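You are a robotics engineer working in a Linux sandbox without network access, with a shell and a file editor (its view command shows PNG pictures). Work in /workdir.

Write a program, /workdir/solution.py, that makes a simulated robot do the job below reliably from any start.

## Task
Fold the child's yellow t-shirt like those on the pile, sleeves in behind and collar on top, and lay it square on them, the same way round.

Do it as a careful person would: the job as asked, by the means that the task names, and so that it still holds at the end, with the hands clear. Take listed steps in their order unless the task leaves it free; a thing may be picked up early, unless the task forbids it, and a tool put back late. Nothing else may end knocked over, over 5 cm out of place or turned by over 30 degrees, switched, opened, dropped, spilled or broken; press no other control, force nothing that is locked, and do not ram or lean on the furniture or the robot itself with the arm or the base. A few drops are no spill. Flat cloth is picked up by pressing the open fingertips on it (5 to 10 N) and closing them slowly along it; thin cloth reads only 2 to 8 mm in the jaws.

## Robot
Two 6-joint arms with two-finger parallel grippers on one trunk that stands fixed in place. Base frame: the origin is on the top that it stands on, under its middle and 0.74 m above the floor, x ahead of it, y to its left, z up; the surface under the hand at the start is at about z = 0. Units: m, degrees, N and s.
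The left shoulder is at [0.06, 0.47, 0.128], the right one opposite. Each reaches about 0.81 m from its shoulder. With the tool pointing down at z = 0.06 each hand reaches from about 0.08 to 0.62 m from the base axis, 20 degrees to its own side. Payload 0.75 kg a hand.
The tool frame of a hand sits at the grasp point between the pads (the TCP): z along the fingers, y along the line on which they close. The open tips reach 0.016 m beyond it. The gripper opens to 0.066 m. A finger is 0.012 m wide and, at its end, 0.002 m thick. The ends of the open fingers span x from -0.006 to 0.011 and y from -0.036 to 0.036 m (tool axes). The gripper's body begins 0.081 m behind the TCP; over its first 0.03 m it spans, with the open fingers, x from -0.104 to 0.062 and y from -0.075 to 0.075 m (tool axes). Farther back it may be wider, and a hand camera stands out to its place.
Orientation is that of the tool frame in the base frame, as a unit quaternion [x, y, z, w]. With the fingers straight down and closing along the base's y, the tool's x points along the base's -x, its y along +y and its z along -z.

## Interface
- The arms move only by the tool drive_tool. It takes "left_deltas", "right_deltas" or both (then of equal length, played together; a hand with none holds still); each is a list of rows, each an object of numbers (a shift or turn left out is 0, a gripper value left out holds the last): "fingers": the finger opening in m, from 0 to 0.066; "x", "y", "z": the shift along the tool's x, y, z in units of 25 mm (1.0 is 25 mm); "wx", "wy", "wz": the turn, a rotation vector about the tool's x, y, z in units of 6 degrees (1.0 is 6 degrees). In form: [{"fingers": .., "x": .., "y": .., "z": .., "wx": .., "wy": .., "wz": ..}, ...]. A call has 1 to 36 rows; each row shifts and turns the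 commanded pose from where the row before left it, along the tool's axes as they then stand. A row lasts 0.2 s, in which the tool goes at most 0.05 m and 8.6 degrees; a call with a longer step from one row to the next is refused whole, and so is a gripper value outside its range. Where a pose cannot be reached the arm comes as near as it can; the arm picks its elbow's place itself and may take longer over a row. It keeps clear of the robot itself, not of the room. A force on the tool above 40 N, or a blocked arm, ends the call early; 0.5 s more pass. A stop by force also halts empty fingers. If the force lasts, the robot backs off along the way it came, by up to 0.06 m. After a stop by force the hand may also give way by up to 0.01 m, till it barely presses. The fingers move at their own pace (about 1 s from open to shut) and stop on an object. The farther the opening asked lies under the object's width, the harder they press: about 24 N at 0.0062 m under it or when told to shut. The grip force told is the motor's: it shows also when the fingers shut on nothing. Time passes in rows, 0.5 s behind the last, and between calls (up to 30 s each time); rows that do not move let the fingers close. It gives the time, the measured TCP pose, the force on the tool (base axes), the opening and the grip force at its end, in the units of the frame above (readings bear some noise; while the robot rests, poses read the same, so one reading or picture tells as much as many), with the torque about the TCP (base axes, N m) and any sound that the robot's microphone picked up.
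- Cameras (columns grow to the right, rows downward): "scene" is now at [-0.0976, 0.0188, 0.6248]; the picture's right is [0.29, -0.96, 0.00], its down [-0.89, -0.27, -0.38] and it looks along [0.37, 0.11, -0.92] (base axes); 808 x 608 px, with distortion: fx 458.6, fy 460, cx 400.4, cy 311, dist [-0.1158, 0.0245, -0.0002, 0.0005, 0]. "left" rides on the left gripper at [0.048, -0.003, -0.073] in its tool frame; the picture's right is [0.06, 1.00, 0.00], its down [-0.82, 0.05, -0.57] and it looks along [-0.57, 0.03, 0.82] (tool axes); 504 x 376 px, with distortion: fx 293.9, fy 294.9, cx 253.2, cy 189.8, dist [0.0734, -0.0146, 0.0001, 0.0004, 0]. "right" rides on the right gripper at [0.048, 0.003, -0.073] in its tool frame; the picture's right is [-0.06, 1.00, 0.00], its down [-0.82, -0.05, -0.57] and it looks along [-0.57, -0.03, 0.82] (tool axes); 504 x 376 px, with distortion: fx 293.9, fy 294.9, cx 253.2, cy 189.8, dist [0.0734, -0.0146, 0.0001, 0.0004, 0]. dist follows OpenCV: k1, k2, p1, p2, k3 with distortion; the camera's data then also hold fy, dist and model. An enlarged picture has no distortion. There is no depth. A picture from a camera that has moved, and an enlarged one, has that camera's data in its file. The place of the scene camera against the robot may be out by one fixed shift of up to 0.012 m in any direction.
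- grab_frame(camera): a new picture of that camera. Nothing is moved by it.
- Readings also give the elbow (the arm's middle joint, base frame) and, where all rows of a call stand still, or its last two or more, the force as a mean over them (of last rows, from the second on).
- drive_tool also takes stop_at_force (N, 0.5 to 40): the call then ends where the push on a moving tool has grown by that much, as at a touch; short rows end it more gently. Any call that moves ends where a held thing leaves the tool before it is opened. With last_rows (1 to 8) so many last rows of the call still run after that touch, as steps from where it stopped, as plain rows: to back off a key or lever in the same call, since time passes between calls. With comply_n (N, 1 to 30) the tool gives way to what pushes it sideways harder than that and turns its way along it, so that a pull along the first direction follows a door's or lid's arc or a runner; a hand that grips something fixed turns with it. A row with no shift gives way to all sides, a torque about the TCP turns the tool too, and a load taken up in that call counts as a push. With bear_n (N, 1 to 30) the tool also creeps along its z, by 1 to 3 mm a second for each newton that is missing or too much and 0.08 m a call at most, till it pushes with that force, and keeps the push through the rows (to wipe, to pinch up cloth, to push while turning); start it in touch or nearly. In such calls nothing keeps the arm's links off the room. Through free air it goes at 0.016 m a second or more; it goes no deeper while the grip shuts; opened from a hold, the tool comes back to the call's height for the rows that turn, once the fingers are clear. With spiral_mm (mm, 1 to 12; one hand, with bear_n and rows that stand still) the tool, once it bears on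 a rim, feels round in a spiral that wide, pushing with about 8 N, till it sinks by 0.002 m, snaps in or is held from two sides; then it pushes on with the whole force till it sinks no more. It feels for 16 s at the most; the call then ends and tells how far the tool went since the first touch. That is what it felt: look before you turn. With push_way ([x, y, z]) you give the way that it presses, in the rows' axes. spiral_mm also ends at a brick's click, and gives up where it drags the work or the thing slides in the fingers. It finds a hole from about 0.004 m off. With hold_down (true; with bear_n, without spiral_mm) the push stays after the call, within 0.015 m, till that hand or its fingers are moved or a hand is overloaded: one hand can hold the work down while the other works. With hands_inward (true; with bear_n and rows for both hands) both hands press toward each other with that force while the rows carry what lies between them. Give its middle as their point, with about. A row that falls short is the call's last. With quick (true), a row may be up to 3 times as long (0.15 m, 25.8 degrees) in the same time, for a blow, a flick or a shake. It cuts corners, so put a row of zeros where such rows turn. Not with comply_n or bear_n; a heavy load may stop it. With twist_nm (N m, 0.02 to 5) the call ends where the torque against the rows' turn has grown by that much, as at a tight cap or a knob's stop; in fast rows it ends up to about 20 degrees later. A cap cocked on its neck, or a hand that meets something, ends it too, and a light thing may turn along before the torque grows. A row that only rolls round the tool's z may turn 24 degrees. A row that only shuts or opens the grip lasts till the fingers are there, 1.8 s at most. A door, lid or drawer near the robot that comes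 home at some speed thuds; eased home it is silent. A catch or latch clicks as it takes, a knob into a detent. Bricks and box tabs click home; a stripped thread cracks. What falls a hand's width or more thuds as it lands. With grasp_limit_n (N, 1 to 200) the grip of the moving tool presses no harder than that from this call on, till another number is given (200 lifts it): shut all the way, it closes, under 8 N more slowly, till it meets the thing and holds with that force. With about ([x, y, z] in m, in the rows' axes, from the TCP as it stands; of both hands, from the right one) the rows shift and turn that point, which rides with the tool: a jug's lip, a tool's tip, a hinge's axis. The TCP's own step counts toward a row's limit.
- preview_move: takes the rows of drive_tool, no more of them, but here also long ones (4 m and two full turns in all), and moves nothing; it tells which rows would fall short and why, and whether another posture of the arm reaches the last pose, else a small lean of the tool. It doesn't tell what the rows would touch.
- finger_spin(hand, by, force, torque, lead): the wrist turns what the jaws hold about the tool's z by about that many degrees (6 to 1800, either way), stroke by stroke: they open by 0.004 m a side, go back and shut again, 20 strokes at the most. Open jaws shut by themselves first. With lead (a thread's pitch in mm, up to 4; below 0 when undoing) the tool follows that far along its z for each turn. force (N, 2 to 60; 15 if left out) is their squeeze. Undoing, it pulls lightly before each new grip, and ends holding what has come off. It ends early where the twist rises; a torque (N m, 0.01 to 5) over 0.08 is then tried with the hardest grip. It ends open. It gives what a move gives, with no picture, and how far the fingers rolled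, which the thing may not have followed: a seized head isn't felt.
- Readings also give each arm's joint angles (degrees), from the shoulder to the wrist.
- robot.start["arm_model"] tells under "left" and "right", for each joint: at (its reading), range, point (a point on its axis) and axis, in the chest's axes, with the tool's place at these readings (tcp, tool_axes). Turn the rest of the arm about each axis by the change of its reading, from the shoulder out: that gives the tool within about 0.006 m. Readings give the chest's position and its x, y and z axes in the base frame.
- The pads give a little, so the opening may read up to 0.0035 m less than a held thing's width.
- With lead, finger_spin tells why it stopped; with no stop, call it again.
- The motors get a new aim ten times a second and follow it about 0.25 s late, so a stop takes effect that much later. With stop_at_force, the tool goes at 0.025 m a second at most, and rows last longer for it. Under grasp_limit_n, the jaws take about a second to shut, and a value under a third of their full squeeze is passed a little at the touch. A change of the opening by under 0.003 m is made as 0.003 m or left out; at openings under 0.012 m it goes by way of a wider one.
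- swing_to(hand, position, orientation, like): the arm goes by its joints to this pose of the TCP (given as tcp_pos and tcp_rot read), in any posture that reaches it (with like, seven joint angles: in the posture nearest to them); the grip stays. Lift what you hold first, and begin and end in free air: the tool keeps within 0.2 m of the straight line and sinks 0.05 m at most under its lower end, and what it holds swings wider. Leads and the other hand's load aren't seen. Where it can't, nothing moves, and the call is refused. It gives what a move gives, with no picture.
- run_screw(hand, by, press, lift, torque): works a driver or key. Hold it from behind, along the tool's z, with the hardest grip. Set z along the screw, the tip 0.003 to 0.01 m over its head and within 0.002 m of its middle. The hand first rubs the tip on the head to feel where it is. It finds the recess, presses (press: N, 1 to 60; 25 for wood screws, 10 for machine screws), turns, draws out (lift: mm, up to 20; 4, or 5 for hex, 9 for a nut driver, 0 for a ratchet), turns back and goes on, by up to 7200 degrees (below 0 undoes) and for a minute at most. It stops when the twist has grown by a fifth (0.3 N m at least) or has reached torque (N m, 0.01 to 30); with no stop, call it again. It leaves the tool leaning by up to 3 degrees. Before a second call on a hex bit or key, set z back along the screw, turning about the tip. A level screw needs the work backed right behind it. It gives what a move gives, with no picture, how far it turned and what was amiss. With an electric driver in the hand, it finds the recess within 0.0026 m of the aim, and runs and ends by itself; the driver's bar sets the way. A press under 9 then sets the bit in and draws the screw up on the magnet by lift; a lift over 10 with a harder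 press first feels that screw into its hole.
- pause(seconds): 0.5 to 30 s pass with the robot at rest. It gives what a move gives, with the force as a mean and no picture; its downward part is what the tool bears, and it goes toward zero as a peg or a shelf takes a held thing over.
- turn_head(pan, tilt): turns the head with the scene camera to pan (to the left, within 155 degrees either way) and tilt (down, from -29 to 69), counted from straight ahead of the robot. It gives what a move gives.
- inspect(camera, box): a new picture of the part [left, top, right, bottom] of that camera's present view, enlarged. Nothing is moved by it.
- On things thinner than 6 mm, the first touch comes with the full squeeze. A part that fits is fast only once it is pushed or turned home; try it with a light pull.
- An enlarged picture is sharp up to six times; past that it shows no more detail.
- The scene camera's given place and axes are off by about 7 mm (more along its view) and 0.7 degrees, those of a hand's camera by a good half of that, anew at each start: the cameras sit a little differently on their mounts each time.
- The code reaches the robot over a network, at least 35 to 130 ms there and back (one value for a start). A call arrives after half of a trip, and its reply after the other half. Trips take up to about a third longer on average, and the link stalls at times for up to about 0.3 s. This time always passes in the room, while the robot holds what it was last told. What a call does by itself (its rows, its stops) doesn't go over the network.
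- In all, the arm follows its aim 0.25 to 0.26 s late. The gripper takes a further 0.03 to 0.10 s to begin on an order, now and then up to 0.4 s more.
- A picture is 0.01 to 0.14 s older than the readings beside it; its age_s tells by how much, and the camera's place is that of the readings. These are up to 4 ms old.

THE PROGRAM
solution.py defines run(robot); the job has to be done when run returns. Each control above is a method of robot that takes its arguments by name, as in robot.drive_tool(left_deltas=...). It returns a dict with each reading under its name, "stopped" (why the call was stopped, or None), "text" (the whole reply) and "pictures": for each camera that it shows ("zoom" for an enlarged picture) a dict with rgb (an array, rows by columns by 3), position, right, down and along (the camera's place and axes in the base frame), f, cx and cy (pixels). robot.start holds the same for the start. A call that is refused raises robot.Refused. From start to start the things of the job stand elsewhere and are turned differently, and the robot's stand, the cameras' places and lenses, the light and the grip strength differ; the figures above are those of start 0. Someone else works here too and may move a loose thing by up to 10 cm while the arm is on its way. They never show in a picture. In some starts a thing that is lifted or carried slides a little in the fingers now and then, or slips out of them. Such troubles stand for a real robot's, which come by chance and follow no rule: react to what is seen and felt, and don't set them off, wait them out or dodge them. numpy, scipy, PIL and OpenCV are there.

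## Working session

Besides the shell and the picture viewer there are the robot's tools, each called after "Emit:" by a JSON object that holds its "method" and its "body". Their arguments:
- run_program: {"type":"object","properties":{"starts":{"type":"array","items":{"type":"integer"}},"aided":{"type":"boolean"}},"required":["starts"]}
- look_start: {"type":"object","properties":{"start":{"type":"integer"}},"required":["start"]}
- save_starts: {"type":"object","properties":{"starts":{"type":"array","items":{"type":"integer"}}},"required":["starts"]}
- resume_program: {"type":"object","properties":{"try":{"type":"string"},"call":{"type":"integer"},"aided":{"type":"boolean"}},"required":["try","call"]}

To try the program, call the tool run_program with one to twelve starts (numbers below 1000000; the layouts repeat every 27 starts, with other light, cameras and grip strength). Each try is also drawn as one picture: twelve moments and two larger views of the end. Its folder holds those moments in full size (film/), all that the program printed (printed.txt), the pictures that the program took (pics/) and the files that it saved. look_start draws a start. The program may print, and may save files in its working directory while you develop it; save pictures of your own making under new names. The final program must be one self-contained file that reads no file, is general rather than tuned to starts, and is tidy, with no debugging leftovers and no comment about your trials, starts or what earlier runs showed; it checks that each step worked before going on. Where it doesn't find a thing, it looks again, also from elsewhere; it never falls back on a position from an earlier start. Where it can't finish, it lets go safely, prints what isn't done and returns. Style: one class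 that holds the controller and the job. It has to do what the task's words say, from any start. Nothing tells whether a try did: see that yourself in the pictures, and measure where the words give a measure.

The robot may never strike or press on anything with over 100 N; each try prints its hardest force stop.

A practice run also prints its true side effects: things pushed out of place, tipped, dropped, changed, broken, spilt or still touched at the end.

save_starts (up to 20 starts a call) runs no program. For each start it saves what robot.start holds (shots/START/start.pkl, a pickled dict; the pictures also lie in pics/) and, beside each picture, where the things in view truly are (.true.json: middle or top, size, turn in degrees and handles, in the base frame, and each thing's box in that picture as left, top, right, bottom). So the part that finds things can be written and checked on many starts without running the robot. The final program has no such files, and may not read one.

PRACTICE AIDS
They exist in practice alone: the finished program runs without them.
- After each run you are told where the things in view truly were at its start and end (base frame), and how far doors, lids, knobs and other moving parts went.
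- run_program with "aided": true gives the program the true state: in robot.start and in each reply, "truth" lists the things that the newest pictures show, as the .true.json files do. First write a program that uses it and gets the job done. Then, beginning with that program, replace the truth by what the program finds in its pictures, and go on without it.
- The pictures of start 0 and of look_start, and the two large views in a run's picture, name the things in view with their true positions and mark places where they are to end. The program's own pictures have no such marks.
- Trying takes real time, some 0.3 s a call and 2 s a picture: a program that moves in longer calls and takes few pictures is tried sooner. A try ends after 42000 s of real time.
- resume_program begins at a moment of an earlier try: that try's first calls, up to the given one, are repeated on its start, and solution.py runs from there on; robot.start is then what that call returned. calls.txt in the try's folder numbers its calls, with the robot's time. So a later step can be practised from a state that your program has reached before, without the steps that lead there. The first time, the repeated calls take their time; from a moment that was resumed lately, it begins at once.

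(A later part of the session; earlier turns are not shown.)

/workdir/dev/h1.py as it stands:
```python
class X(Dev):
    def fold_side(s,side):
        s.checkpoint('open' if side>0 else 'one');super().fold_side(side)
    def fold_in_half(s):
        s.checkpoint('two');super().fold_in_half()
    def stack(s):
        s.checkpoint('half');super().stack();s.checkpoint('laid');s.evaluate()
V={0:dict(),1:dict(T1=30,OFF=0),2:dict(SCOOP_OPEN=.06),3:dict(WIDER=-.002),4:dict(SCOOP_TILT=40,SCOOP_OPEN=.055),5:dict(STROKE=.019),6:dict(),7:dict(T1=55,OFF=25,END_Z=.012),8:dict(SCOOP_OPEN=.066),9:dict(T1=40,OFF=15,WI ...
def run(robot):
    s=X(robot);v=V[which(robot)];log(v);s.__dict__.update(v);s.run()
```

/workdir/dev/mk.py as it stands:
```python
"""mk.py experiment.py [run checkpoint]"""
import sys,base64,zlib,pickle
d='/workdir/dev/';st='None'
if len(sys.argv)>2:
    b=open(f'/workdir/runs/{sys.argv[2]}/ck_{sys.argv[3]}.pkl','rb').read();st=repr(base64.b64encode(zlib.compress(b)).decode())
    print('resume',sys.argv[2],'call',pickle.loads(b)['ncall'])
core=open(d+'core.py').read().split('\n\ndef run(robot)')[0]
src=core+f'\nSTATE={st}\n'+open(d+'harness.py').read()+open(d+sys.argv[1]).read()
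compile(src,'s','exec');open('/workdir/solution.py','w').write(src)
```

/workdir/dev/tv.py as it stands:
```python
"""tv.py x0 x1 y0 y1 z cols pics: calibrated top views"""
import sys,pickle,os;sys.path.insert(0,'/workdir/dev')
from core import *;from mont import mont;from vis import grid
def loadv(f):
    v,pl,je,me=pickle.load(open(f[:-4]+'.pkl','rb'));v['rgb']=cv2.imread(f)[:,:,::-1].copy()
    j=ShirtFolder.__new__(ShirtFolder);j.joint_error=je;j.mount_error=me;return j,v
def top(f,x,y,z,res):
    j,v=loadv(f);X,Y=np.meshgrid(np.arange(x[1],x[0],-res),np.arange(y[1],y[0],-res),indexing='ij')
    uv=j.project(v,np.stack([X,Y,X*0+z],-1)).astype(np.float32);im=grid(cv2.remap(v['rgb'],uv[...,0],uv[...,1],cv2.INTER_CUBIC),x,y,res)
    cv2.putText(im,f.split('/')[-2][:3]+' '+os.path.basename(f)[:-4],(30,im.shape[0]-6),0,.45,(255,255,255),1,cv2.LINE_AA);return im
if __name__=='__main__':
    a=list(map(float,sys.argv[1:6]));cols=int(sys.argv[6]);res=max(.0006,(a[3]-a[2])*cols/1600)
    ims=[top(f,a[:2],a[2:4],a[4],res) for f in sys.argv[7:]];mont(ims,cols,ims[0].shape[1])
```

View /workdir/m_pack.png

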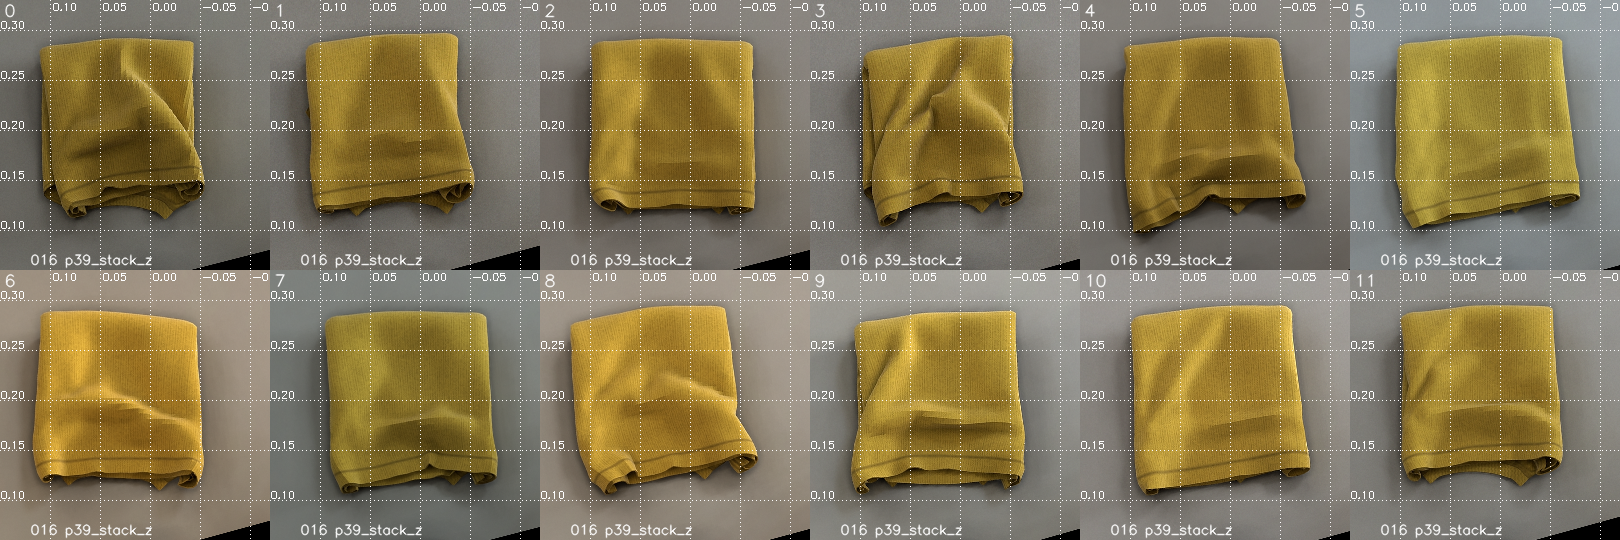

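View /workdir/c.png

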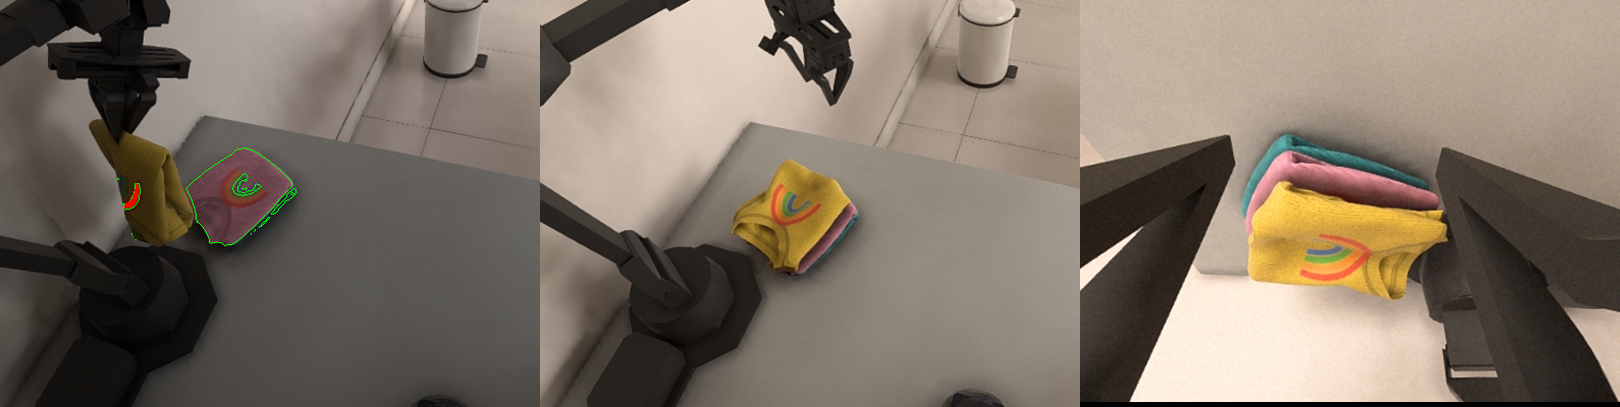

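```bash
cd /workdir/dev; wc -l core.py harness.py h1.py mk.py rep.py; sed -n 1,330p core.py
```

```text
  689 core.py
   77 harness.py
   10 h1.py
    9 mk.py
   31 rep.py
  816 total
"""Folds the yellow t-shirt like those on the pile and lays it square on top of them."""
import cv2
import numpy as np
from scipy.ndimage import binary_fill_holes, map_coordinates
from scipy.optimize import least_squares
from scipy.spatial.transform import Rotation

HANDS = ("left", "right")
UP = np.array([0.0, 0.0, 1.0])
LEVEL = np.array([1.0, 1.0, 0.0])
TIP = np.array([0.0, 0.0, 0.016])       # fingertips in the tool frame
OPEN = 0.066
FLAT_Z, STRIP_Z, PACKET_Z = 0.002, 0.008, 0.015     # height of the shirt's outline: open, sides in, halved
RIM = 0.7                               # height of the pile's outline, as a part of its whole height
GRID = np.stack(np.meshgrid(np.arange(0.0, 0.6, 0.001), np.arange(-0.45, 0.65, 0.001), 0.0,
                            indexing="ij"), -1)[:, :, 0]


def heading(degrees):
    return np.array([np.cos(np.radians(degrees)), np.sin(np.radians(degrees)), 0.0])


def bearing(vector):
    return np.degrees(np.arctan2(vector[1], vector[0]))


def turn(rotvec):
    return cv2.Rodrigues(np.asarray(rotvec, float))[0]


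def rotvec(matrix):
    return Rotation.from_matrix(matrix).as_rotvec()


def fingers_down(yaw, tilt=0.0, toward=0.0):
    """Tool axes: the hand camera faces the heading yaw, the fingers lean by tilt to the heading toward."""
    return turn(np.radians(tilt) * heading(toward - 90)) @ turn(np.radians(yaw) * UP) @ np.diag([-1.0, 1.0, -1.0])


def grown(mask, cells):
    return cv2.distanceTransform((~mask).astype(np.uint8), cv2.DIST_L2, 5) <= cells


def shrunk(mask, cells):
    return ~grown(~mask, cells)


def patches(mask):
    """The connected parts of a mask, largest first."""
    _, labels, stats, _ = cv2.connectedComponentsWithStats(mask.astype(np.uint8))
    return [labels == label + 1 for label in np.argsort(-stats[1:, cv2.CC_STAT_AREA])[:6]] or [mask]


def require(condition, trouble):
    if not condition:
        raise RuntimeError(trouble)


class ShirtFolder:
    """Poses are the true ones of the point between the fingertips, as (position, axes).

    Directions called "along" run from the collar down the shirt, "across" to the left of that.
    """

    def __init__(self, robot):
        self.robot = robot
        self.state = robot.start
        self.model = robot.start["arm_model"]
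        self.chest = np.array(robot.start["chest position"], float)
        self.joint_error = {hand: np.zeros(7) for hand in HANDS}
        self.mount_error = {camera: np.zeros(6) for camera in HANDS + ("scene",)}
        self.lag_sums = {hand: np.tile([[0.1, 0.0, 0.0], [0.0, 0.02, 0.0]], (7, 1, 1)) for hand in HANDS}
        self.command, self.goal, self.trim, self.posture, self.drift = {}, {}, {}, {}, {}
        self.trail = {}                 # for each hand that holds cloth, its way since it took hold
        self.overview = self.shirt = self.pile = None
        for hand in HANDS:
            self.command[hand] = self.reading(hand)
            self.resync(hand)

    # ---------------------------------------------------------------- kinematics

    def joints(self, hand):
        return np.radians(self.state[hand + "_joint angles"])

    def chain(self, hand, joints):
        """The tool's pose, and a point and the axis of each joint, at these joint angles."""
        model = self.model[hand]
        axes, shift = np.eye(3), self.chest
        hinges = []
        for angle, point, axis in zip(joints - np.radians(model["at"]), np.array(model["point"]), np.array(model["axis"])):
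            hinges.append((axes @ point + shift, axes @ axis))
            step = turn(angle * axis)
            shift, axes = shift + axes @ (point - step @ point), axes @ step
        return axes @ model["tcp"] + shift, axes @ np.transpose(model["tool_axes"]), np.array(hinges)

    @staticmethod
    def displacement(hinges, angles):
        """The rigid motion that the hand makes when the joints turn on by these angles."""
        axes, shift = np.eye(3), np.zeros(3)
        for (point, axis), angle in zip(hinges, angles):
            step = turn(angle * axis)
            shift, axes = shift + axes @ (point - step @ point), axes @ step
        return shift, axes

    def solve(self, hand, position, axes, joints):
        """Joint angles near the given ones for a pose of the tool."""
        for _ in range(6):
            at, turned, hinges = self.chain(hand, joints)
            miss = np.r_[position - at, 0.2 * rotvec(axes @ turned.T)]
            slope = np.c_[np.cross(hinges[:, 1], at - hinges[:, 0]), 0.2 * hinges[:, 1]]
            joints = joints + slope @ np.linalg.solve(slope.T @ slope + 1e-4 * np.eye(6), miss)
        return joints

    def reading(self, hand):
        return np.array(self.state[hand + "_tcp_pos"]), Rotation.from_quat(self.state[hand + "_tcp_rot"]).as_matrix()

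    def pose(self, hand):
        position, axes = self.reading(hand)
        shift, turned = self.displacement(self.chain(hand, self.joints(hand))[2], self.joint_error[hand])
        return turned @ (position + axes @ TIP) + shift, turned @ axes

    def resync(self, hand):
        """Makes the hand's goal the pose that it has."""
        self.goal[hand], self.posture[hand] = self.pose(hand), self.joints(hand) + self.joint_error[hand]
        self.trim[hand], self.drift[hand] = np.zeros(3), np.zeros(7)

    def loads(self, hand):
        """What makes each joint rest off its aim: the way it last turned (friction) and the hand's lever (weight)."""
        position, _, hinges = self.chain(hand, self.posture[hand])
        lever = np.cross(hinges[:, 1], (hinges[5, 0] + position) / 2 - hinges[:, 0])[:, 2]
        return np.c_[self.drift[hand], lever]

    def learn_lag(self, hand):
        """Adds how far the joints now rest from their aim to the least-squares sums that predict it."""
        joints, loads = self.joints(hand), self.loads(hand)
        position, axes, _ = self.chain(hand, joints)
        (at, turned), (aim, aim_axes) = self.reading(hand), self.command[hand]
        lag = joints - self.solve(hand, position + aim - at, aim_axes @ turned.T @ axes, joints)
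        self.lag_sums[hand] += loads[:, :, None] * np.c_[loads, lag][:, None, :]

    def aim(self, hand, position, axes):
        """The pose to command next, so that the fingertips truly come to this one."""
        position = position + self.trim[hand] - axes @ TIP
        before, self.posture[hand] = self.posture[hand], self.solve(hand, position, axes, self.posture[hand])
        self.drift[hand] = np.clip(self.drift[hand] + (self.posture[hand] - before) / np.radians(0.5), -1, 1)
        sums = self.lag_sums[hand]
        lag = (np.linalg.solve(sums[..., :2], sums[..., 2:])[..., 0] * self.loads(hand)).sum(1)
        shift, turned = self.displacement(self.chain(hand, self.posture[hand])[2], -self.joint_error[hand] - lag)
        return turned @ position + shift, turned @ axes

    # ---------------------------------------------------------------- motion

    def rows(self, waypoints):
        """Rows that take each hand on to its (position, axes, opening)."""
        steps = {}
        for hand, (position, axes, _) in waypoints.items():
            (start, turned), self.command[hand] = self.command[hand], self.aim(hand, position, axes)
            steps[hand] = turned.T @ (self.command[hand][0] - start), rotvec(turned.T @ self.command[hand][1])
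            self.goal[hand] = position, axes
        count = 1 + int(max(max(np.linalg.norm(shift) / 0.049, np.degrees(np.linalg.norm(swing)) / 8.4)
                            for shift, swing in steps.values()))
        rows = [{} for _ in range(count)]
        for hand, (shift, swing) in steps.items():
            for index, row in enumerate(rows):
                step = np.r_[turn(-swing * index / count) @ shift / 0.025, np.degrees(swing) / 6] / count
                row[hand] = dict(zip(("x", "y", "z", "wx", "wy", "wz"), step.round(5).tolist()))
                if waypoints[hand][2] is not None:
                    row[hand]["fingers"] = round(float(waypoints[hand][2]), 5)
        return rows

    def follow(self, paths):
        """Plays equally long lists of (position, axes, opening), one for each hand; None keeps the opening."""
        waypoints = [dict(zip(paths, points)) for points in zip(*paths.values())]
        while waypoints:
            part = waypoints[:20]
            rows = [row for points in part for row in self.rows(points)]
            if not all(self.drive({hand: [row[hand] for row in rows[first:first + 36]] for hand in paths})
                       for first in range(0, len(rows), 36)):
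                misses = [max(np.linalg.norm(self.goal[hand][0] - points[hand][0]) for hand in paths) for points in part]
                require(min(misses) < 0.03, "the place is out of the arm's reach")
                part = part[:np.argmin(misses) + 1]
            for hand in set(paths) & set(self.trail):
                self.trail[hand] += [points[hand][:2] for points in part]
            require(all(map(self.holds, self.trail)), "the cloth slipped out of the fingers")
            waypoints = waypoints[len(part):]

    def drive(self, rows):
        """Sends rows to the arms; tells whether all of them could be reached."""
        self.state = self.robot.drive_tool(**{hand + "_deltas": deltas for hand, deltas in rows.items()})
        short = self.state["stopped"] or "out of reach" in self.state["text"]
        if short:
            for hand in rows:
                self.command[hand] = self.reading(hand)
                self.resync(hand)
        require(not self.state["stopped"], f"the arm was stopped ({self.state['stopped']})")
        return not short

    def move(self, goals, step=0.035):
        """Takes each hand straight to its (position, axes, opening); None keeps the axes or the opening."""
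        spans = {}
        for hand, (position, axes, _) in goals.items():
            start, turned = self.goal[hand]
            spans[hand] = position - start, np.zeros(3) if axes is None else rotvec(axes @ turned.T)
        count = 1 + int(max(max(np.linalg.norm(shift) / step, np.degrees(np.linalg.norm(swing)) / 6.5)
                            for shift, swing in spans.values()))
        self.follow({hand: [(self.goal[hand][0] + shift * part, turn(swing * part) @ self.goal[hand][1], goals[hand][2])
                            for part in np.arange(1, count + 1) / count]
                     for hand, (shift, swing) in spans.items()})
        for hand, (position, _, _) in goals.items():
            if position[2] > 0.035 and hand not in self.trail:
                self.learn_lag(hand)

    def shift(self, hands, by, step=0.02):
        self.move({hand: (self.goal[hand][0] + by, None, None) for hand in hands}, step)

    def settle(self, hands):
        """Takes out what is left between the goal and the hand."""
        for _ in range(2):
            misses = {hand: self.goal[hand][0] - self.pose(hand)[0] for hand in hands}
            misses = {hand: miss for hand, miss in misses.items() if np.linalg.norm(miss) > 0.0025}
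            if not misses:
                return
            for hand, miss in misses.items():
                self.trim[hand] = np.clip(self.trim[hand] + 0.7 * miss, -0.015, 0.015)
            self.follow({hand: [(*self.goal[hand], None)] for hand in misses})

    def park(self, hands=HANDS):
        """Takes the hands up and aside, out of the scene camera's view of the work."""
        goals = {}
        for hand in hands:
            side = 1 if hand == "left" else -1
            self.trim[hand] = np.zeros(3)
            goals[hand] = np.array([0.33, side * 0.30, 0.24]), fingers_down(-35 * side), OPEN
        self.move(goals, 0.04)

    # ---------------------------------------------------------------- gripping

    def holds(self, hand):
        return self.state[hand + "_opening"] > 0.0007

    def press(self, hands, force):
        """Lowers the fingertips till they bear with about this force, beyond the 3 N that friction shows."""
        for _ in range(5):
            missing = {hand: force + 3 - self.state[hand + "_ft_force"][2] for hand in hands}
            deeper = {hand: [(self.goal[hand][0] - UP * min(0.0013 * miss, 0.006), self.goal[hand][1], None)]
                      for hand, miss in missing.items() if miss > 1.2}
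            if not deeper:
                return
            self.follow(deeper)

    def touch_down(self, grips, opening, force, mask, height):
        """Sets the open fingers of each hand down at its (position, axes), if the shirt still lies as in the mask."""
        rest = {hand: position + UP * abs(axes[2, 1]) * opening / 2 for hand, (position, axes) in grips.items()}
        self.move({hand: (rest[hand] + 0.09 * UP, grips[hand][1], opening) for hand in grips}, 0.04)
        self.shift(grips, -0.05 * UP)
        self.settle(grips)
        strayed = self.cloth(self.picture("scene"), height) & ~grown(mask, 7)
        require(strayed.sum() < 400, "the shirt was moved")
        self.follow({hand: [(rest[hand] + over * UP, grips[hand][1], None) for over in (0.028, 0.016, 0.006, -0.004)]
                     for hand in grips})
        self.press(grips, force)

    def shut(self, hands):
        self.drive({hand: [{"fingers": 0.0}] for hand in hands})
        require(all(map(self.holds, hands)), "the fingers got no hold of the cloth")
        for hand in hands:
            self.trail[hand], self.trim[hand] = [self.pose(hand)], np.zeros(3)

    def release(self, hands, opening):
        for hand in hands:
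            self.trail.pop(hand, None)
        self.drive({hand: [{"fingers": opening}] for hand in hands})

    def back_out(self):
        """Lays held cloth back where it was taken up, lets go, and takes the hands clear."""
        trails, self.trail = self.trail, {}
        if any(map(self.holds, trails)):
            self.follow({hand: [(*pose, None) for pose in trail[::-1]] for hand, trail in trails.items()})
        low = [hand for hand in HANDS if self.goal[hand][0][2] < 0.15]
        if low:
            self.release(low, 0.03)
            self.shift(low, 0.09 * UP)
        self.park()

    @staticmethod
    def arch(start, end, height, rows, bulge=0.0):
        """Points of an arched path, with the part of the way that each has come."""
        parts = np.linspace(0, 1, rows + 1)[1:]
        parts = (parts + (1 - np.cos(np.pi * parts)) / 2) / 2
        lift = UP * (height - (start[2] + end[2]) / 2) + bulge
        return [(start + (end - start) * part + lift * np.sin(np.pi * part), part) for part in parts]

    # ---------------------------------------------------------------- cameras

    def picture(self, camera, box=None):
        """A picture with the camera's place as the robot gives it."""
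        reply = self.robot.inspect(camera=camera, box=box) if box else self.robot.grab_frame(camera=camera)
        shot = next(iter(reply["pictures"].values()))
        lens = np.array([[shot["f"], 0, shot["cx"]], [0, shot.get("fy", shot["f"]), shot["cy"]], [0, 0, 1]])
        axes = Rotation.from_matrix(np.transpose([shot["right"], shot["down"], shot["along"]])).as_matrix()
        hinges = self.chain(camera, self.joints(camera))[2] if camera in HANDS else None
        return dict(camera=camera, rgb=shot["rgb"], lens=lens, dist=np.array(shot.get("dist", np.zeros(5)), float),
                    given=(np.array(shot["position"]), axes), hinges=hinges)

    def place(self, view):
        """The true position and axes of the camera that took the picture."""
        position, axes = view["given"]
        error = self.mount_error[view["camera"]]
        position, axes = position + axes @ error[3:], axes @ turn(error[:3])
        if view["hinges"] is None:
            return position, axes
        shift, turned = self.displacement(view["hinges"], self.joint_error[view["camera"]])
        return turned @ position + shift, turned @ axes

    def project(self, view, points):
        position, axes = self.place(view)
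        local = (points - position) @ axes
        flat = local[..., :2] / np.maximum(local[..., 2:], 1e-6)
        square = np.minimum((flat ** 2).sum(-1, keepdims=True), 2.0)
        flat = flat * (1 + view["dist"][0] * square + view["dist"][1] * square ** 2)
        return flat * np.diag(view["lens"])[:2] + view["lens"][:2, 2]

    def meet(self, view, rays, height):
        """Where rays of the camera meet a level plane."""
        position, axes = self.place(view)
        rays = rays @ axes.T
        return position + rays * ((height - position[2]) / rays[:, 2:])

    def from_above(self, view, image, height):
        """The image laid out on the millimetre grid of a level plane."""
```

```bash
cd /workdir/dev; sed -n '330,$p' core.py
```

```text
        """The image laid out on the millimetre grid of a level plane."""
        pixels = self.project(view, GRID + height * UP).astype(np.float32)
        return cv2.remap(image, pixels[..., 0], pixels[..., 1], cv2.INTER_LINEAR)

    def footprint(self, view, mask, *heights):
        """The grid cells that a thing covers, given its mask in a picture and the heights of its rim."""
        cells = np.all([self.from_above(view, mask.astype(np.uint8) * 255, height) > 127 for height in heights], 0)
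        return grown(shrunk(cells, 1.5), 1.5)

    def close_up(self, points, margin=0.04):
        """An enlarged scene picture of the surroundings of these points."""
        corners = np.array(np.meshgrid(*zip(points.min(0) - margin * LEVEL, points.max(0) + margin))).reshape(3, -1).T
        pixels, size = self.project(self.overview, corners), self.overview["rgb"].shape[1::-1]
        return self.picture("scene", np.r_[pixels.min(0).clip(0, size), pixels.max(0).clip(0, size)].astype(int).tolist())

    # ---------------------------------------------------------------- seeing the shirt

    @staticmethod
    def yellow(rgb):
        hue, saturation, value = cv2.split(cv2.cvtColor(cv2.GaussianBlur(rgb, (0, 0), 0.7), cv2.COLOR_RGB2HSV))
        return (hue > 14) & (hue < 36) & (saturation > 120) & (value > 40)

    def cloth(self, view, *heights):
        """The grid cells that the yellow shirt covers."""
        return binary_fill_holes(patches(self.footprint(view, self.yellow(view["rgb"]), *heights))[0])

    def look(self, *heights):
        """Finds the shirt in the whole scene, then takes its outline from an enlarged picture."""
        self.overview = self.picture("scene")
        mask = self.cloth(self.overview, *heights)
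        require(mask.sum() > 8000, "the yellow shirt is not in sight")
        return self.cloth(self.close_up(GRID[mask] + heights[0] * UP), *heights)

    @staticmethod
    def edge(points, along, side, first, last):
        """A point on the left (side 1) or right edge between two parts of the length, and the edge's direction."""
        across = np.cross(UP, along)
        u, v = points @ along, side * points @ across
        stations = u.min() + np.ptp(u) * np.linspace(first, last, 9)
        reach = side * np.array([v[np.abs(u - station) < 0.003].max() for station in stations])
        slope = np.polyfit(stations, reach, 1)[0]
        return stations.mean() * along + reach.mean() * across, heading(bearing(along + slope * across))

    def rectangle(self, mask, along):
        """The rectangle that a folded shirt fills, and how far cloth juts out of it."""
        left, right = (self.edge(GRID[mask], along, side, 0.2, 0.85)[0] for side in (1, -1))
        across, middle = np.cross(UP, along), (left + right) / 2
        u, v = (GRID[mask] - middle) @ along, (GRID[mask] - middle) @ across
        near, far, width = u.min(), u[np.abs(v) < 0.015].max(initial=0), (left - right) @ across
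        return dict(along=along, across=across, length=far - near, width=width, mask=mask,
                    collar=middle + near * along, end=middle + far * along, centre=middle + (near + far) / 2 * along,
                    jut=max(np.abs(v).max() - width / 2, u.max() - far))

    def measure_folded(self, height):
        """The rectangle of the shirt with its sides folded in, running midway between these."""
        mask, along = self.look(height), self.shirt["along"]
        for _ in range(3):
            along = heading(bearing(sum(self.edge(GRID[mask], along, side, 0.2, 0.85)[1] for side in (1, -1))))
        return self.rectangle(mask, along)

    def measure_open_shirt(self, mask):
        """The direction and half the body's width of the shirt as it lies spread out."""
        points = GRID[mask]
        centre, sample, filled = points.mean(0), points[::37], mask.astype(np.float32)

        def symmetry(angle):
            across = heading(angle + 90)
            mirrored = sample - 2 * np.outer((sample - centre) @ across, across)
            return map_coordinates(filled, ((mirrored - GRID[0, 0]) * 1000).T[:2], order=1).mean()

        angle = max(np.arange(0, 180, 3.0), key=symmetry)
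        angle = max(angle + np.arange(-3, 3, 0.2), key=symmetry)
        require(len(points) > 30000 and symmetry(angle) > 0.9, "the shirt is not seen lying spread out")
        along, across = heading(angle), heading(angle + 90)
        sleeve = points[np.argmax(np.abs((points - centre) @ across))]
        along = along * np.sign((centre - sleeve) @ along)
        left, right = (self.edge(points, along, side, 0.6, 0.95)[0] for side in (1, -1))
        return dict(along=along, half_width=np.linalg.norm(left - right) / 2)

    # ---------------------------------------------------------------- seeing the pile

    def tints(self, view):
        """The picture's colours relative to the bare table's, scaled to full brightness."""
        rgb = cv2.GaussianBlur(view["rgb"], (0, 0), 1.0).astype(np.float32) + 4
        table = self.from_above(view, rgb, 0.0)[::4, ::4][GRID[::4, ::4, 0] < 0.4]
        table = table[table.min(1) > 0.6 * table.max(1) + 10]
        require(len(table) > 0, "the table is not in sight")
        rgb = rgb / np.median(table / table.mean(1, keepdims=True), 0)
        return rgb / rgb.max(2, keepdims=True)

    def coloured(self, view):
        """The mask of what is neither grey nor the yellow shirt with its print."""
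        shirt = grown(binary_fill_holes(patches(self.yellow(view["rgb"]))[0]), 3)
        if shirt.mean() < 0.004:
            shirt[:] = False
        return (self.tints(view).min(2) < 0.79) & (view["rgb"].max(2) > 45) & ~shirt

    def find_pile(self, view, top):
        """The rectangle of the folded shirts; their collar end is the one with the dark seams."""
        cells = self.footprint(view, binary_fill_holes(self.coloured(view)), RIM * top)
        for mask in patches(grown(shrunk(cells, 5), 5)):
            _, sides, angle = cv2.minAreaRect(GRID[mask][:, :2].astype(np.float32))
            if 0.11 < min(sides) and max(sides) < 0.26 and mask.sum() * 1e-6 > 0.75 * sides[0] * sides[1]:
                inner, tints = shrunk(mask, 12), self.from_above(view, self.tints(view), RIM * top)
                plain = inner & ~grown(inner & (np.linalg.norm(tints - np.median(tints[inner], 0), axis=2) > 0.2), 5)
                light = cv2.GaussianBlur(self.from_above(view, view["rgb"].max(2), RIM * top), (0, 0), 1.5)
                seams = cv2.morphologyEx(light, cv2.MORPH_BLACKHAT, np.ones((15, 15)))[plain].astype(float) ** 2
                way = GRID[plain].mean(0) - np.average(GRID[plain], 0, seams + 1e-3)
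                along = max((heading(angle + 90 * quarter) for quarter in range(4)), key=way.dot)
                require(way @ along > 0.012, "it does not show which way round the pile lies")
                return dict(self.rectangle(mask, along), top=top)
        raise RuntimeError("the pile of folded shirts is not in sight")

    def measure_pile(self):
        """Finds the pile, and its height as that at which the scene and the hand camera see the same pattern."""
        pile = self.find_pile(self.overview, 0.03)
        scene = self.close_up(GRID[pile["mask"]])
        self.move({"left": (pile["centre"] + [0.0, -0.02, 0.18], fingers_down(0, 20, 180), OPEN)}, 0.04)
        views = scene, self.picture("left")
        self.park(["left"])
        points, tints = GRID[shrunk(pile["mask"], 25)][::5], [self.tints(view) for view in views]

        def likeness(height):
            seen = [np.array([map_coordinates(plane, self.project(view, points + height * UP).T[::-1], order=1)
                              for plane in tint.transpose(2, 0, 1)]) for view, tint in zip(views, tints)]
            return np.corrcoef([(colours - colours.mean(1, keepdims=True)).ravel() for colours in seen])[0, 1]

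        top = max(np.arange(0.01, 0.12, 0.001), key=likeness)
        require(likeness(top) > 0.6, "the cameras disagree about the pile")
        return self.find_pile(scene, top)

    # ---------------------------------------------------------------- calibration

    def outline(self, view):
        """Rays to the shirt's edge in a hand camera's picture, but for where fingers hide it."""
        mask = patches(self.yellow(view["rgb"]))[0]
        if mask.mean() < 0.02:
            return np.zeros((0, 3))
        value = view["rgb"].max(2)
        hidden = grown(value < 0.55 * np.median(value[mask]), 5)
        hidden[:4] = hidden[-4:] = hidden[:, :4] = hidden[:, -4:] = True
        edge = max(cv2.findContours(mask.astype(np.uint8), cv2.RETR_EXTERNAL, cv2.CHAIN_APPROX_NONE)[0], key=len)[::6]
        rays = np.c_[cv2.undistortPoints(edge.astype(float), view["lens"], view["dist"])[:, 0], np.ones(len(edge))]
        steep = rays @ view["given"][1][2] < -0.4 * np.linalg.norm(rays, axis=1)
        return rays[steep & ~hidden[edge[:, 0, 1], edge[:, 0, 0]]]

    def fit_errors(self, scene, views):
        """Fits joint and camera errors that make all pictures agree on the shirt's edge; gives the misfit left."""
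        mask = shrunk(grown(patches(self.yellow(scene["rgb"]))[0], 2), 2).astype(np.uint8)
        distance = cv2.distanceTransform(1 - mask, cv2.DIST_L2, 5) - cv2.distanceTransform(mask, cv2.DIST_L2, 5)
        distance = cv2.GaussianBlur(distance, (0, 0), 1.5).astype(float) * 1.15 * scene["given"][0][2] / scene["lens"][0, 0]
        outlines = [self.outline(view) for view in views]
        arm = np.r_[np.radians([1.5, 1.0, 0.01, 1.0, 3.0, 1.5, 2.0]), np.radians([0.3] * 3), [0.003] * 3]
        spread = np.r_[arm, arm, np.radians([0.5] * 3), [0.008] * 3]

        def misfit(errors):
            parts = np.split(errors * spread, [7, 13, 20, 26])
            self.joint_error = dict(left=parts[0], right=parts[2])
            self.mount_error = dict(left=parts[1], right=parts[3], scene=parts[4])
            points = np.vstack([self.meet(view, rays, FLAT_Z) for view, rays in zip(views, outlines)])
            return map_coordinates(distance, self.project(scene, points).T[::-1], order=1, mode="nearest")

        def cost(errors, reach):
            miss = misfit(errors) / reach
            return np.r_[np.sign(miss) * np.sqrt(np.log1p(miss ** 2)) * reach / 0.006, errors]

        errors = np.zeros(len(spread))
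        for reach in (0.02, 0.006, 0.002):
            errors = least_squares(cost, errors, args=(reach,), max_nfev=12).x
        return np.median(np.abs(misfit(errors)))

    def calibrate(self):
        """Shows the shirt to both hand cameras from several postures, and fits the arms' errors to that."""
        # shift from the shirt's middle (ahead, to the hand's own side, up), yaw, tilt, toward
        postures = [((0.13, 0.11, 0.10), 0, 0, 0), ((-0.03, 0.13, 0.12), 60, 0, 0), ((-0.01, 0.14, 0.15), -90, 0, 0),
                    ((0.13, 0.12, 0.06), -90, 15, -90), ((0.05, 0.06, 0.07), -90, 30, 180),
                    ((-0.06, -0.10, 0.08), -90, 35, -90), ((-0.07, -0.16, 0.05), -90, 40, -90)]
        mask = self.cloth(self.overview, FLAT_Z)
        scene, views = self.close_up(GRID[mask]), []
        for hand, side in zip(HANDS, (1, -1)):
            for shift, yaw, tilt, toward in postures:
                position = GRID[mask].mean(0) + np.multiply(shift, [1, side, 1])
                self.move({hand: (position, fingers_down(side * yaw, tilt, side * toward), OPEN)}, 0.04)
                views.append(self.picture(hand))
            self.shift([hand], 0.1 * UP, 0.035)
            self.park([hand])
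        require((self.cloth(self.picture("scene"), FLAT_Z) & ~grown(mask, 3)).sum() < 300, "the shirt was moved")
        misfit = self.fit_errors(scene, views)
        for hand in HANDS:
            self.resync(hand)
        require(misfit < 0.002, "the cameras disagree about the shirt")

    # ---------------------------------------------------------------- the job

    SLACK, DX, WIDER, T1, OFF, STROKE = 0.08, -0.006, 0.002, 50, 20, 0.021
    SPREAD, HEM_SHORT = 0.005, 0.056
    SCOOP_TILT, SCOOP_OPEN, END_TILT, END_Z, LAND = 30, 0.05, 50, 0.02, -0.01

    def sight(self):
        """Turns the head till the spread shirt and the pile are both in view."""
        self.park()
        for pan, tilt in ((15, 56), (0, 60), (30, 52), (-20, 56), (15, 45)):
            self.state = self.robot.turn_head(pan=pan, tilt=tilt)
            try:
                self.measure_open_shirt(self.look(FLAT_Z))
                self.find_pile(self.overview, 0.03)
                return
            except RuntimeError as trouble:
                missing = trouble
        raise missing

    def survey(self):
        self.sight()
        self.calibrate()
        self.shirt = self.measure_open_shirt(self.look(FLAT_Z))
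        self.pile = self.measure_pile()

    def fold_over(self, mask, out, crease, along):
        """Takes the cloth that reaches farthest in the direction out, and lays it in over the crease line."""
        hand, side = ("right", 1) if out[1] > 0 else ("left", -1)
        yaw, way = bearing(out), heading(bearing(out - 0.27 * along))
        grip = GRID[mask][np.argmax(GRID[mask] @ way)] - 0.008 * way
        end = grip - (2 * (grip @ out - crease) - self.SLACK) * out + self.DX * along
        self.touch_down({hand: (grip, fingers_down(yaw, 40, yaw))}, 0.03, 5.0, mask, FLAT_Z)
        self.shut([hand])
        # Swinging out toward the hem turns the whole side over with the sleeve; the lean keeps the wrist bent.
        self.follow({hand: [(point, fingers_down(yaw, 40 + (self.T1 - 40) * part, yaw + self.OFF * side * part), None) for point, part in
                            self.arch(grip + 0.008 * UP, end + 0.035 * UP, 0.1, 14, 0.02 * along)]})
        self.release([hand], OPEN)
        # The cuff is left curled back: stroke it down flat.
        self.move({hand: (end + 0.07 * UP, fingers_down(yaw, 30, yaw + 10 * side), None)}, 0.02)
        self.move({hand: (end + 0.065 * UP + 0.04 * out, None, 0.02)}, 0.02)
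        self.move({hand: (end + self.STROKE * UP + 0.03 * out, None, None)}, 0.015)
        self.shift([hand], -0.09 * out, 0.015)
        self.move({hand: (end + 0.09 * UP - 0.06 * out, fingers_down(yaw, 15, yaw), None)}, 0.025)
        self.park([hand])

    def fold_side(self, side):
        """Folds the left (1) or the right side in, measuring from the other edge. The left is folded first."""
        mask = self.look(FLAT_Z)
        (other, other_way), (_, own_way) = (self.edge(GRID[mask], self.shirt["along"], which, 0.55, 0.92)
                                            for which in (-side, side))
        along = max(other_way, own_way, key=self.shirt["along"].dot)
        out, half = side * np.cross(UP, along), self.pile["width"] / 2 + self.WIDER
        crease = other @ out + half + (self.shirt["half_width"] if side > 0 else half)
        if (GRID[mask] @ out).max() - crease > 0.025:
            self.fold_over(mask, out, crease, along)
            mask = self.look(STRIP_Z)
        require((GRID[mask] @ out).max() - crease < 0.025, "a side of the shirt still sticks out")

    def fold_in_half(self):
        """Takes the hem by both corners and lays it over onto the shoulders."""
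        strip = self.measure_folded(STRIP_Z)
        along, across, yaw = strip["along"], strip["across"], bearing(strip["along"])
        if strip["length"] > self.pile["length"] + 0.04:
            sides = dict(zip(HANDS, (1, -1)))
            corners = {hand: self.edge(GRID[strip["mask"]], along, side, 0.85, 0.95)[0] for hand, side in sides.items()}
            grips = {hand: (corner + ((strip["end"] - corner) @ along - 0.013) * along - 0.016 * sides[hand] * across,
                            fingers_down(yaw + 90 * sides[hand], 15, yaw - 90 * sides[hand]))
                     for hand, corner in corners.items()}
            self.touch_down(grips, 0.036, 4.0, strip["mask"], STRIP_Z)
            self.shut(HANDS)
            # Drawing the strip away first straightens it and makes room for the hands in front of the trunk.
            draw = np.clip(0.11 - strip["collar"][0], 0.01, 0.05) * along
            starts = {hand: grips[hand][0] + draw + 0.012 * UP for hand in HANDS}
            self.move({hand: (starts[hand], None, None) for hand in HANDS}, 0.015)
            travel = (self.HEM_SHORT + 0.013 - strip["length"]) * along + 0.028 * UP
            self.follow({hand: [(point, grips[hand][1], None) for point, _ in
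                                self.arch(starts[hand], starts[hand] + travel + self.SPREAD * side * across, 0.14, 20)]
                         for hand, side in sides.items()})
            self.release(HANDS, 0.045)
            self.shift(HANDS, 0.07 * UP - 0.02 * along)
            self.park()
        require(self.measure_folded(PACKET_Z)["length"] < self.pile["length"] + 0.04, "the hem has not come over")

    def take_packet(self, packet, roll, floor):
        """Scoops the folded shirt up by the middle of its fold, till it hangs collar down."""
        along, yaw = packet["along"], bearing(packet["along"])
        tilt, opening = self.SCOOP_TILT, self.SCOOP_OPEN
        axes = fingers_down(yaw + roll, tilt, yaw + 180)
        grip = packet["end"] + (0.004 - opening / 2 * np.cos(np.radians(tilt))) * along + floor * UP
        self.touch_down({"left": (grip, axes)}, opening, 3.0, packet["mask"], floor + PACKET_Z)
        start, sink = self.goal["left"][0], -opening / 2 * np.sin(np.radians(tilt)) * UP - 0.006 * along
        self.follow({"left": [(start + sink * part, axes, opening * (1 - part)) for part in (0.25, 0.5, 0.72, 1.0)]})
        self.shut(["left"])
        self.follow({"left": [(grip + (0.01 + 0.21 * np.sin(angle)) * UP - (0.006 + 0.09 * (1 - np.cos(angle))) * along,
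                               fingers_down(yaw + roll, tilt * (1 - angle / np.pi * 2), yaw + 180), None)
                              for angle in np.linspace(0, np.pi / 2, 11)[1:]]})

    def bring_over_pile(self, hang):
        """Turns the hanging shirt's chest to the pile's collar end and holds it there, wherever the pile now is."""
        lookout = np.array([0.25, 0.07, self.pile["top"] + hang + 0.05])
        for _ in range(3):
            self.move({"left": (lookout, fingers_down(0), None)}, 0.03)
            self.overview = self.picture("scene")
            rough = self.find_pile(self.overview, self.pile["top"])
            pile = self.pile = self.find_pile(self.close_up(GRID[rough["mask"]]), self.pile["top"])
            yaw = bearing(pile["along"])
            self.move({"left": (lookout + [0.02, 0.08, 0], fingers_down(min(yaw + 90, 80)), None)}, 0.03)
            self.move({"left": (pile["collar"] + self.LAND * pile["along"] + lookout[2] * UP,
                                fingers_down(yaw + 90, 35, yaw + 180), None)}, 0.025)
            view = self.picture("scene")
            seen = self.footprint(view, self.coloured(view), RIM * pile["top"])
            if (shrunk(seen, 3) & grown(pile["mask"], 100) & ~grown(pile["mask"], 8)).sum() < 300:
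                return
        raise RuntimeError("the pile keeps moving")

    def lay_packet(self, length):
        """Sets the collar end down on the pile's, lowers the rest away from it and draws the shirt into place."""
        hang = length - 0.03
        self.bring_over_pile(hang)
        along, yaw, top = self.pile["along"], bearing(self.pile["along"]), self.pile["top"]
        start = self.pile["collar"] + self.LAND * along + (top + self.END_Z) * UP
        self.follow({"left": [(start + (hang - 0.025) * np.sin(angle) ** 1.3 * along + (hang - 0.01) * np.cos(angle) * UP,
                               fingers_down(yaw + 90, 35 + (self.END_TILT - 35) * angle / np.pi * 2, yaw + 180), None)
                              for angle in np.linspace(0, np.pi / 2, 13)]})
        for _ in range(2):
            points = GRID[self.cloth(self.close_up(GRID[self.pile["mask"]] + top * UP, 0.06), top + 0.006, top + 0.015)]
            require(len(points) > 5000, "the shirt is not seen on the pile")
            short = -length / 2 + 0.002 - ((points - self.pile["centre"]) @ along).min()
            if short < 0.004:
                break
            self.shift(["left"], min(short, 0.03) * along, 0.008)
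        self.release(["left"], 0.03)
        self.move({"left": (self.goal["left"][0] + 0.035 * along + 0.015 * UP, fingers_down(yaw + 90, 42, yaw + 180), None)}, 0.012)
        self.move({"left": (self.goal["left"][0] + 0.1 * UP, fingers_down(yaw + 90), None)}, 0.03)
        self.park(["left"])

    def stack(self):
        packet = self.measure_folded(PACKET_Z)
        self.take_packet(packet, -90, 0.0)
        self.lay_packet(packet["length"])

    def attempt(self, step):
        """Does a step of the job, backing out and looking anew when it goes wrong."""
        for tries_left in (2, 1, 0):
            try:
                return step()
            except (RuntimeError, self.robot.Refused):
                self.back_out()
                if not tries_left:
                    raise

    def run(self):
        steps = [("finding the shirt and the pile", self.survey),
                 ("folding the left side in", lambda: self.fold_side(1)),
                 ("folding the right side in", lambda: self.fold_side(-1)),
                 ("folding the shirt in half", self.fold_in_half),
                 ("laying it square on the pile", self.stack)]
        for index, (_, step) in enumerate(steps):
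            try:
                self.attempt(step)
            except (RuntimeError, self.robot.Refused) as trouble:
                print(f"Stopped: {trouble}. Not done: {', '.join(name for name, _ in steps[index:])}.")
                return
        print("The shirt lies folded on the pile.")


def run(robot):
    ShirtFolder(robot).run()
```

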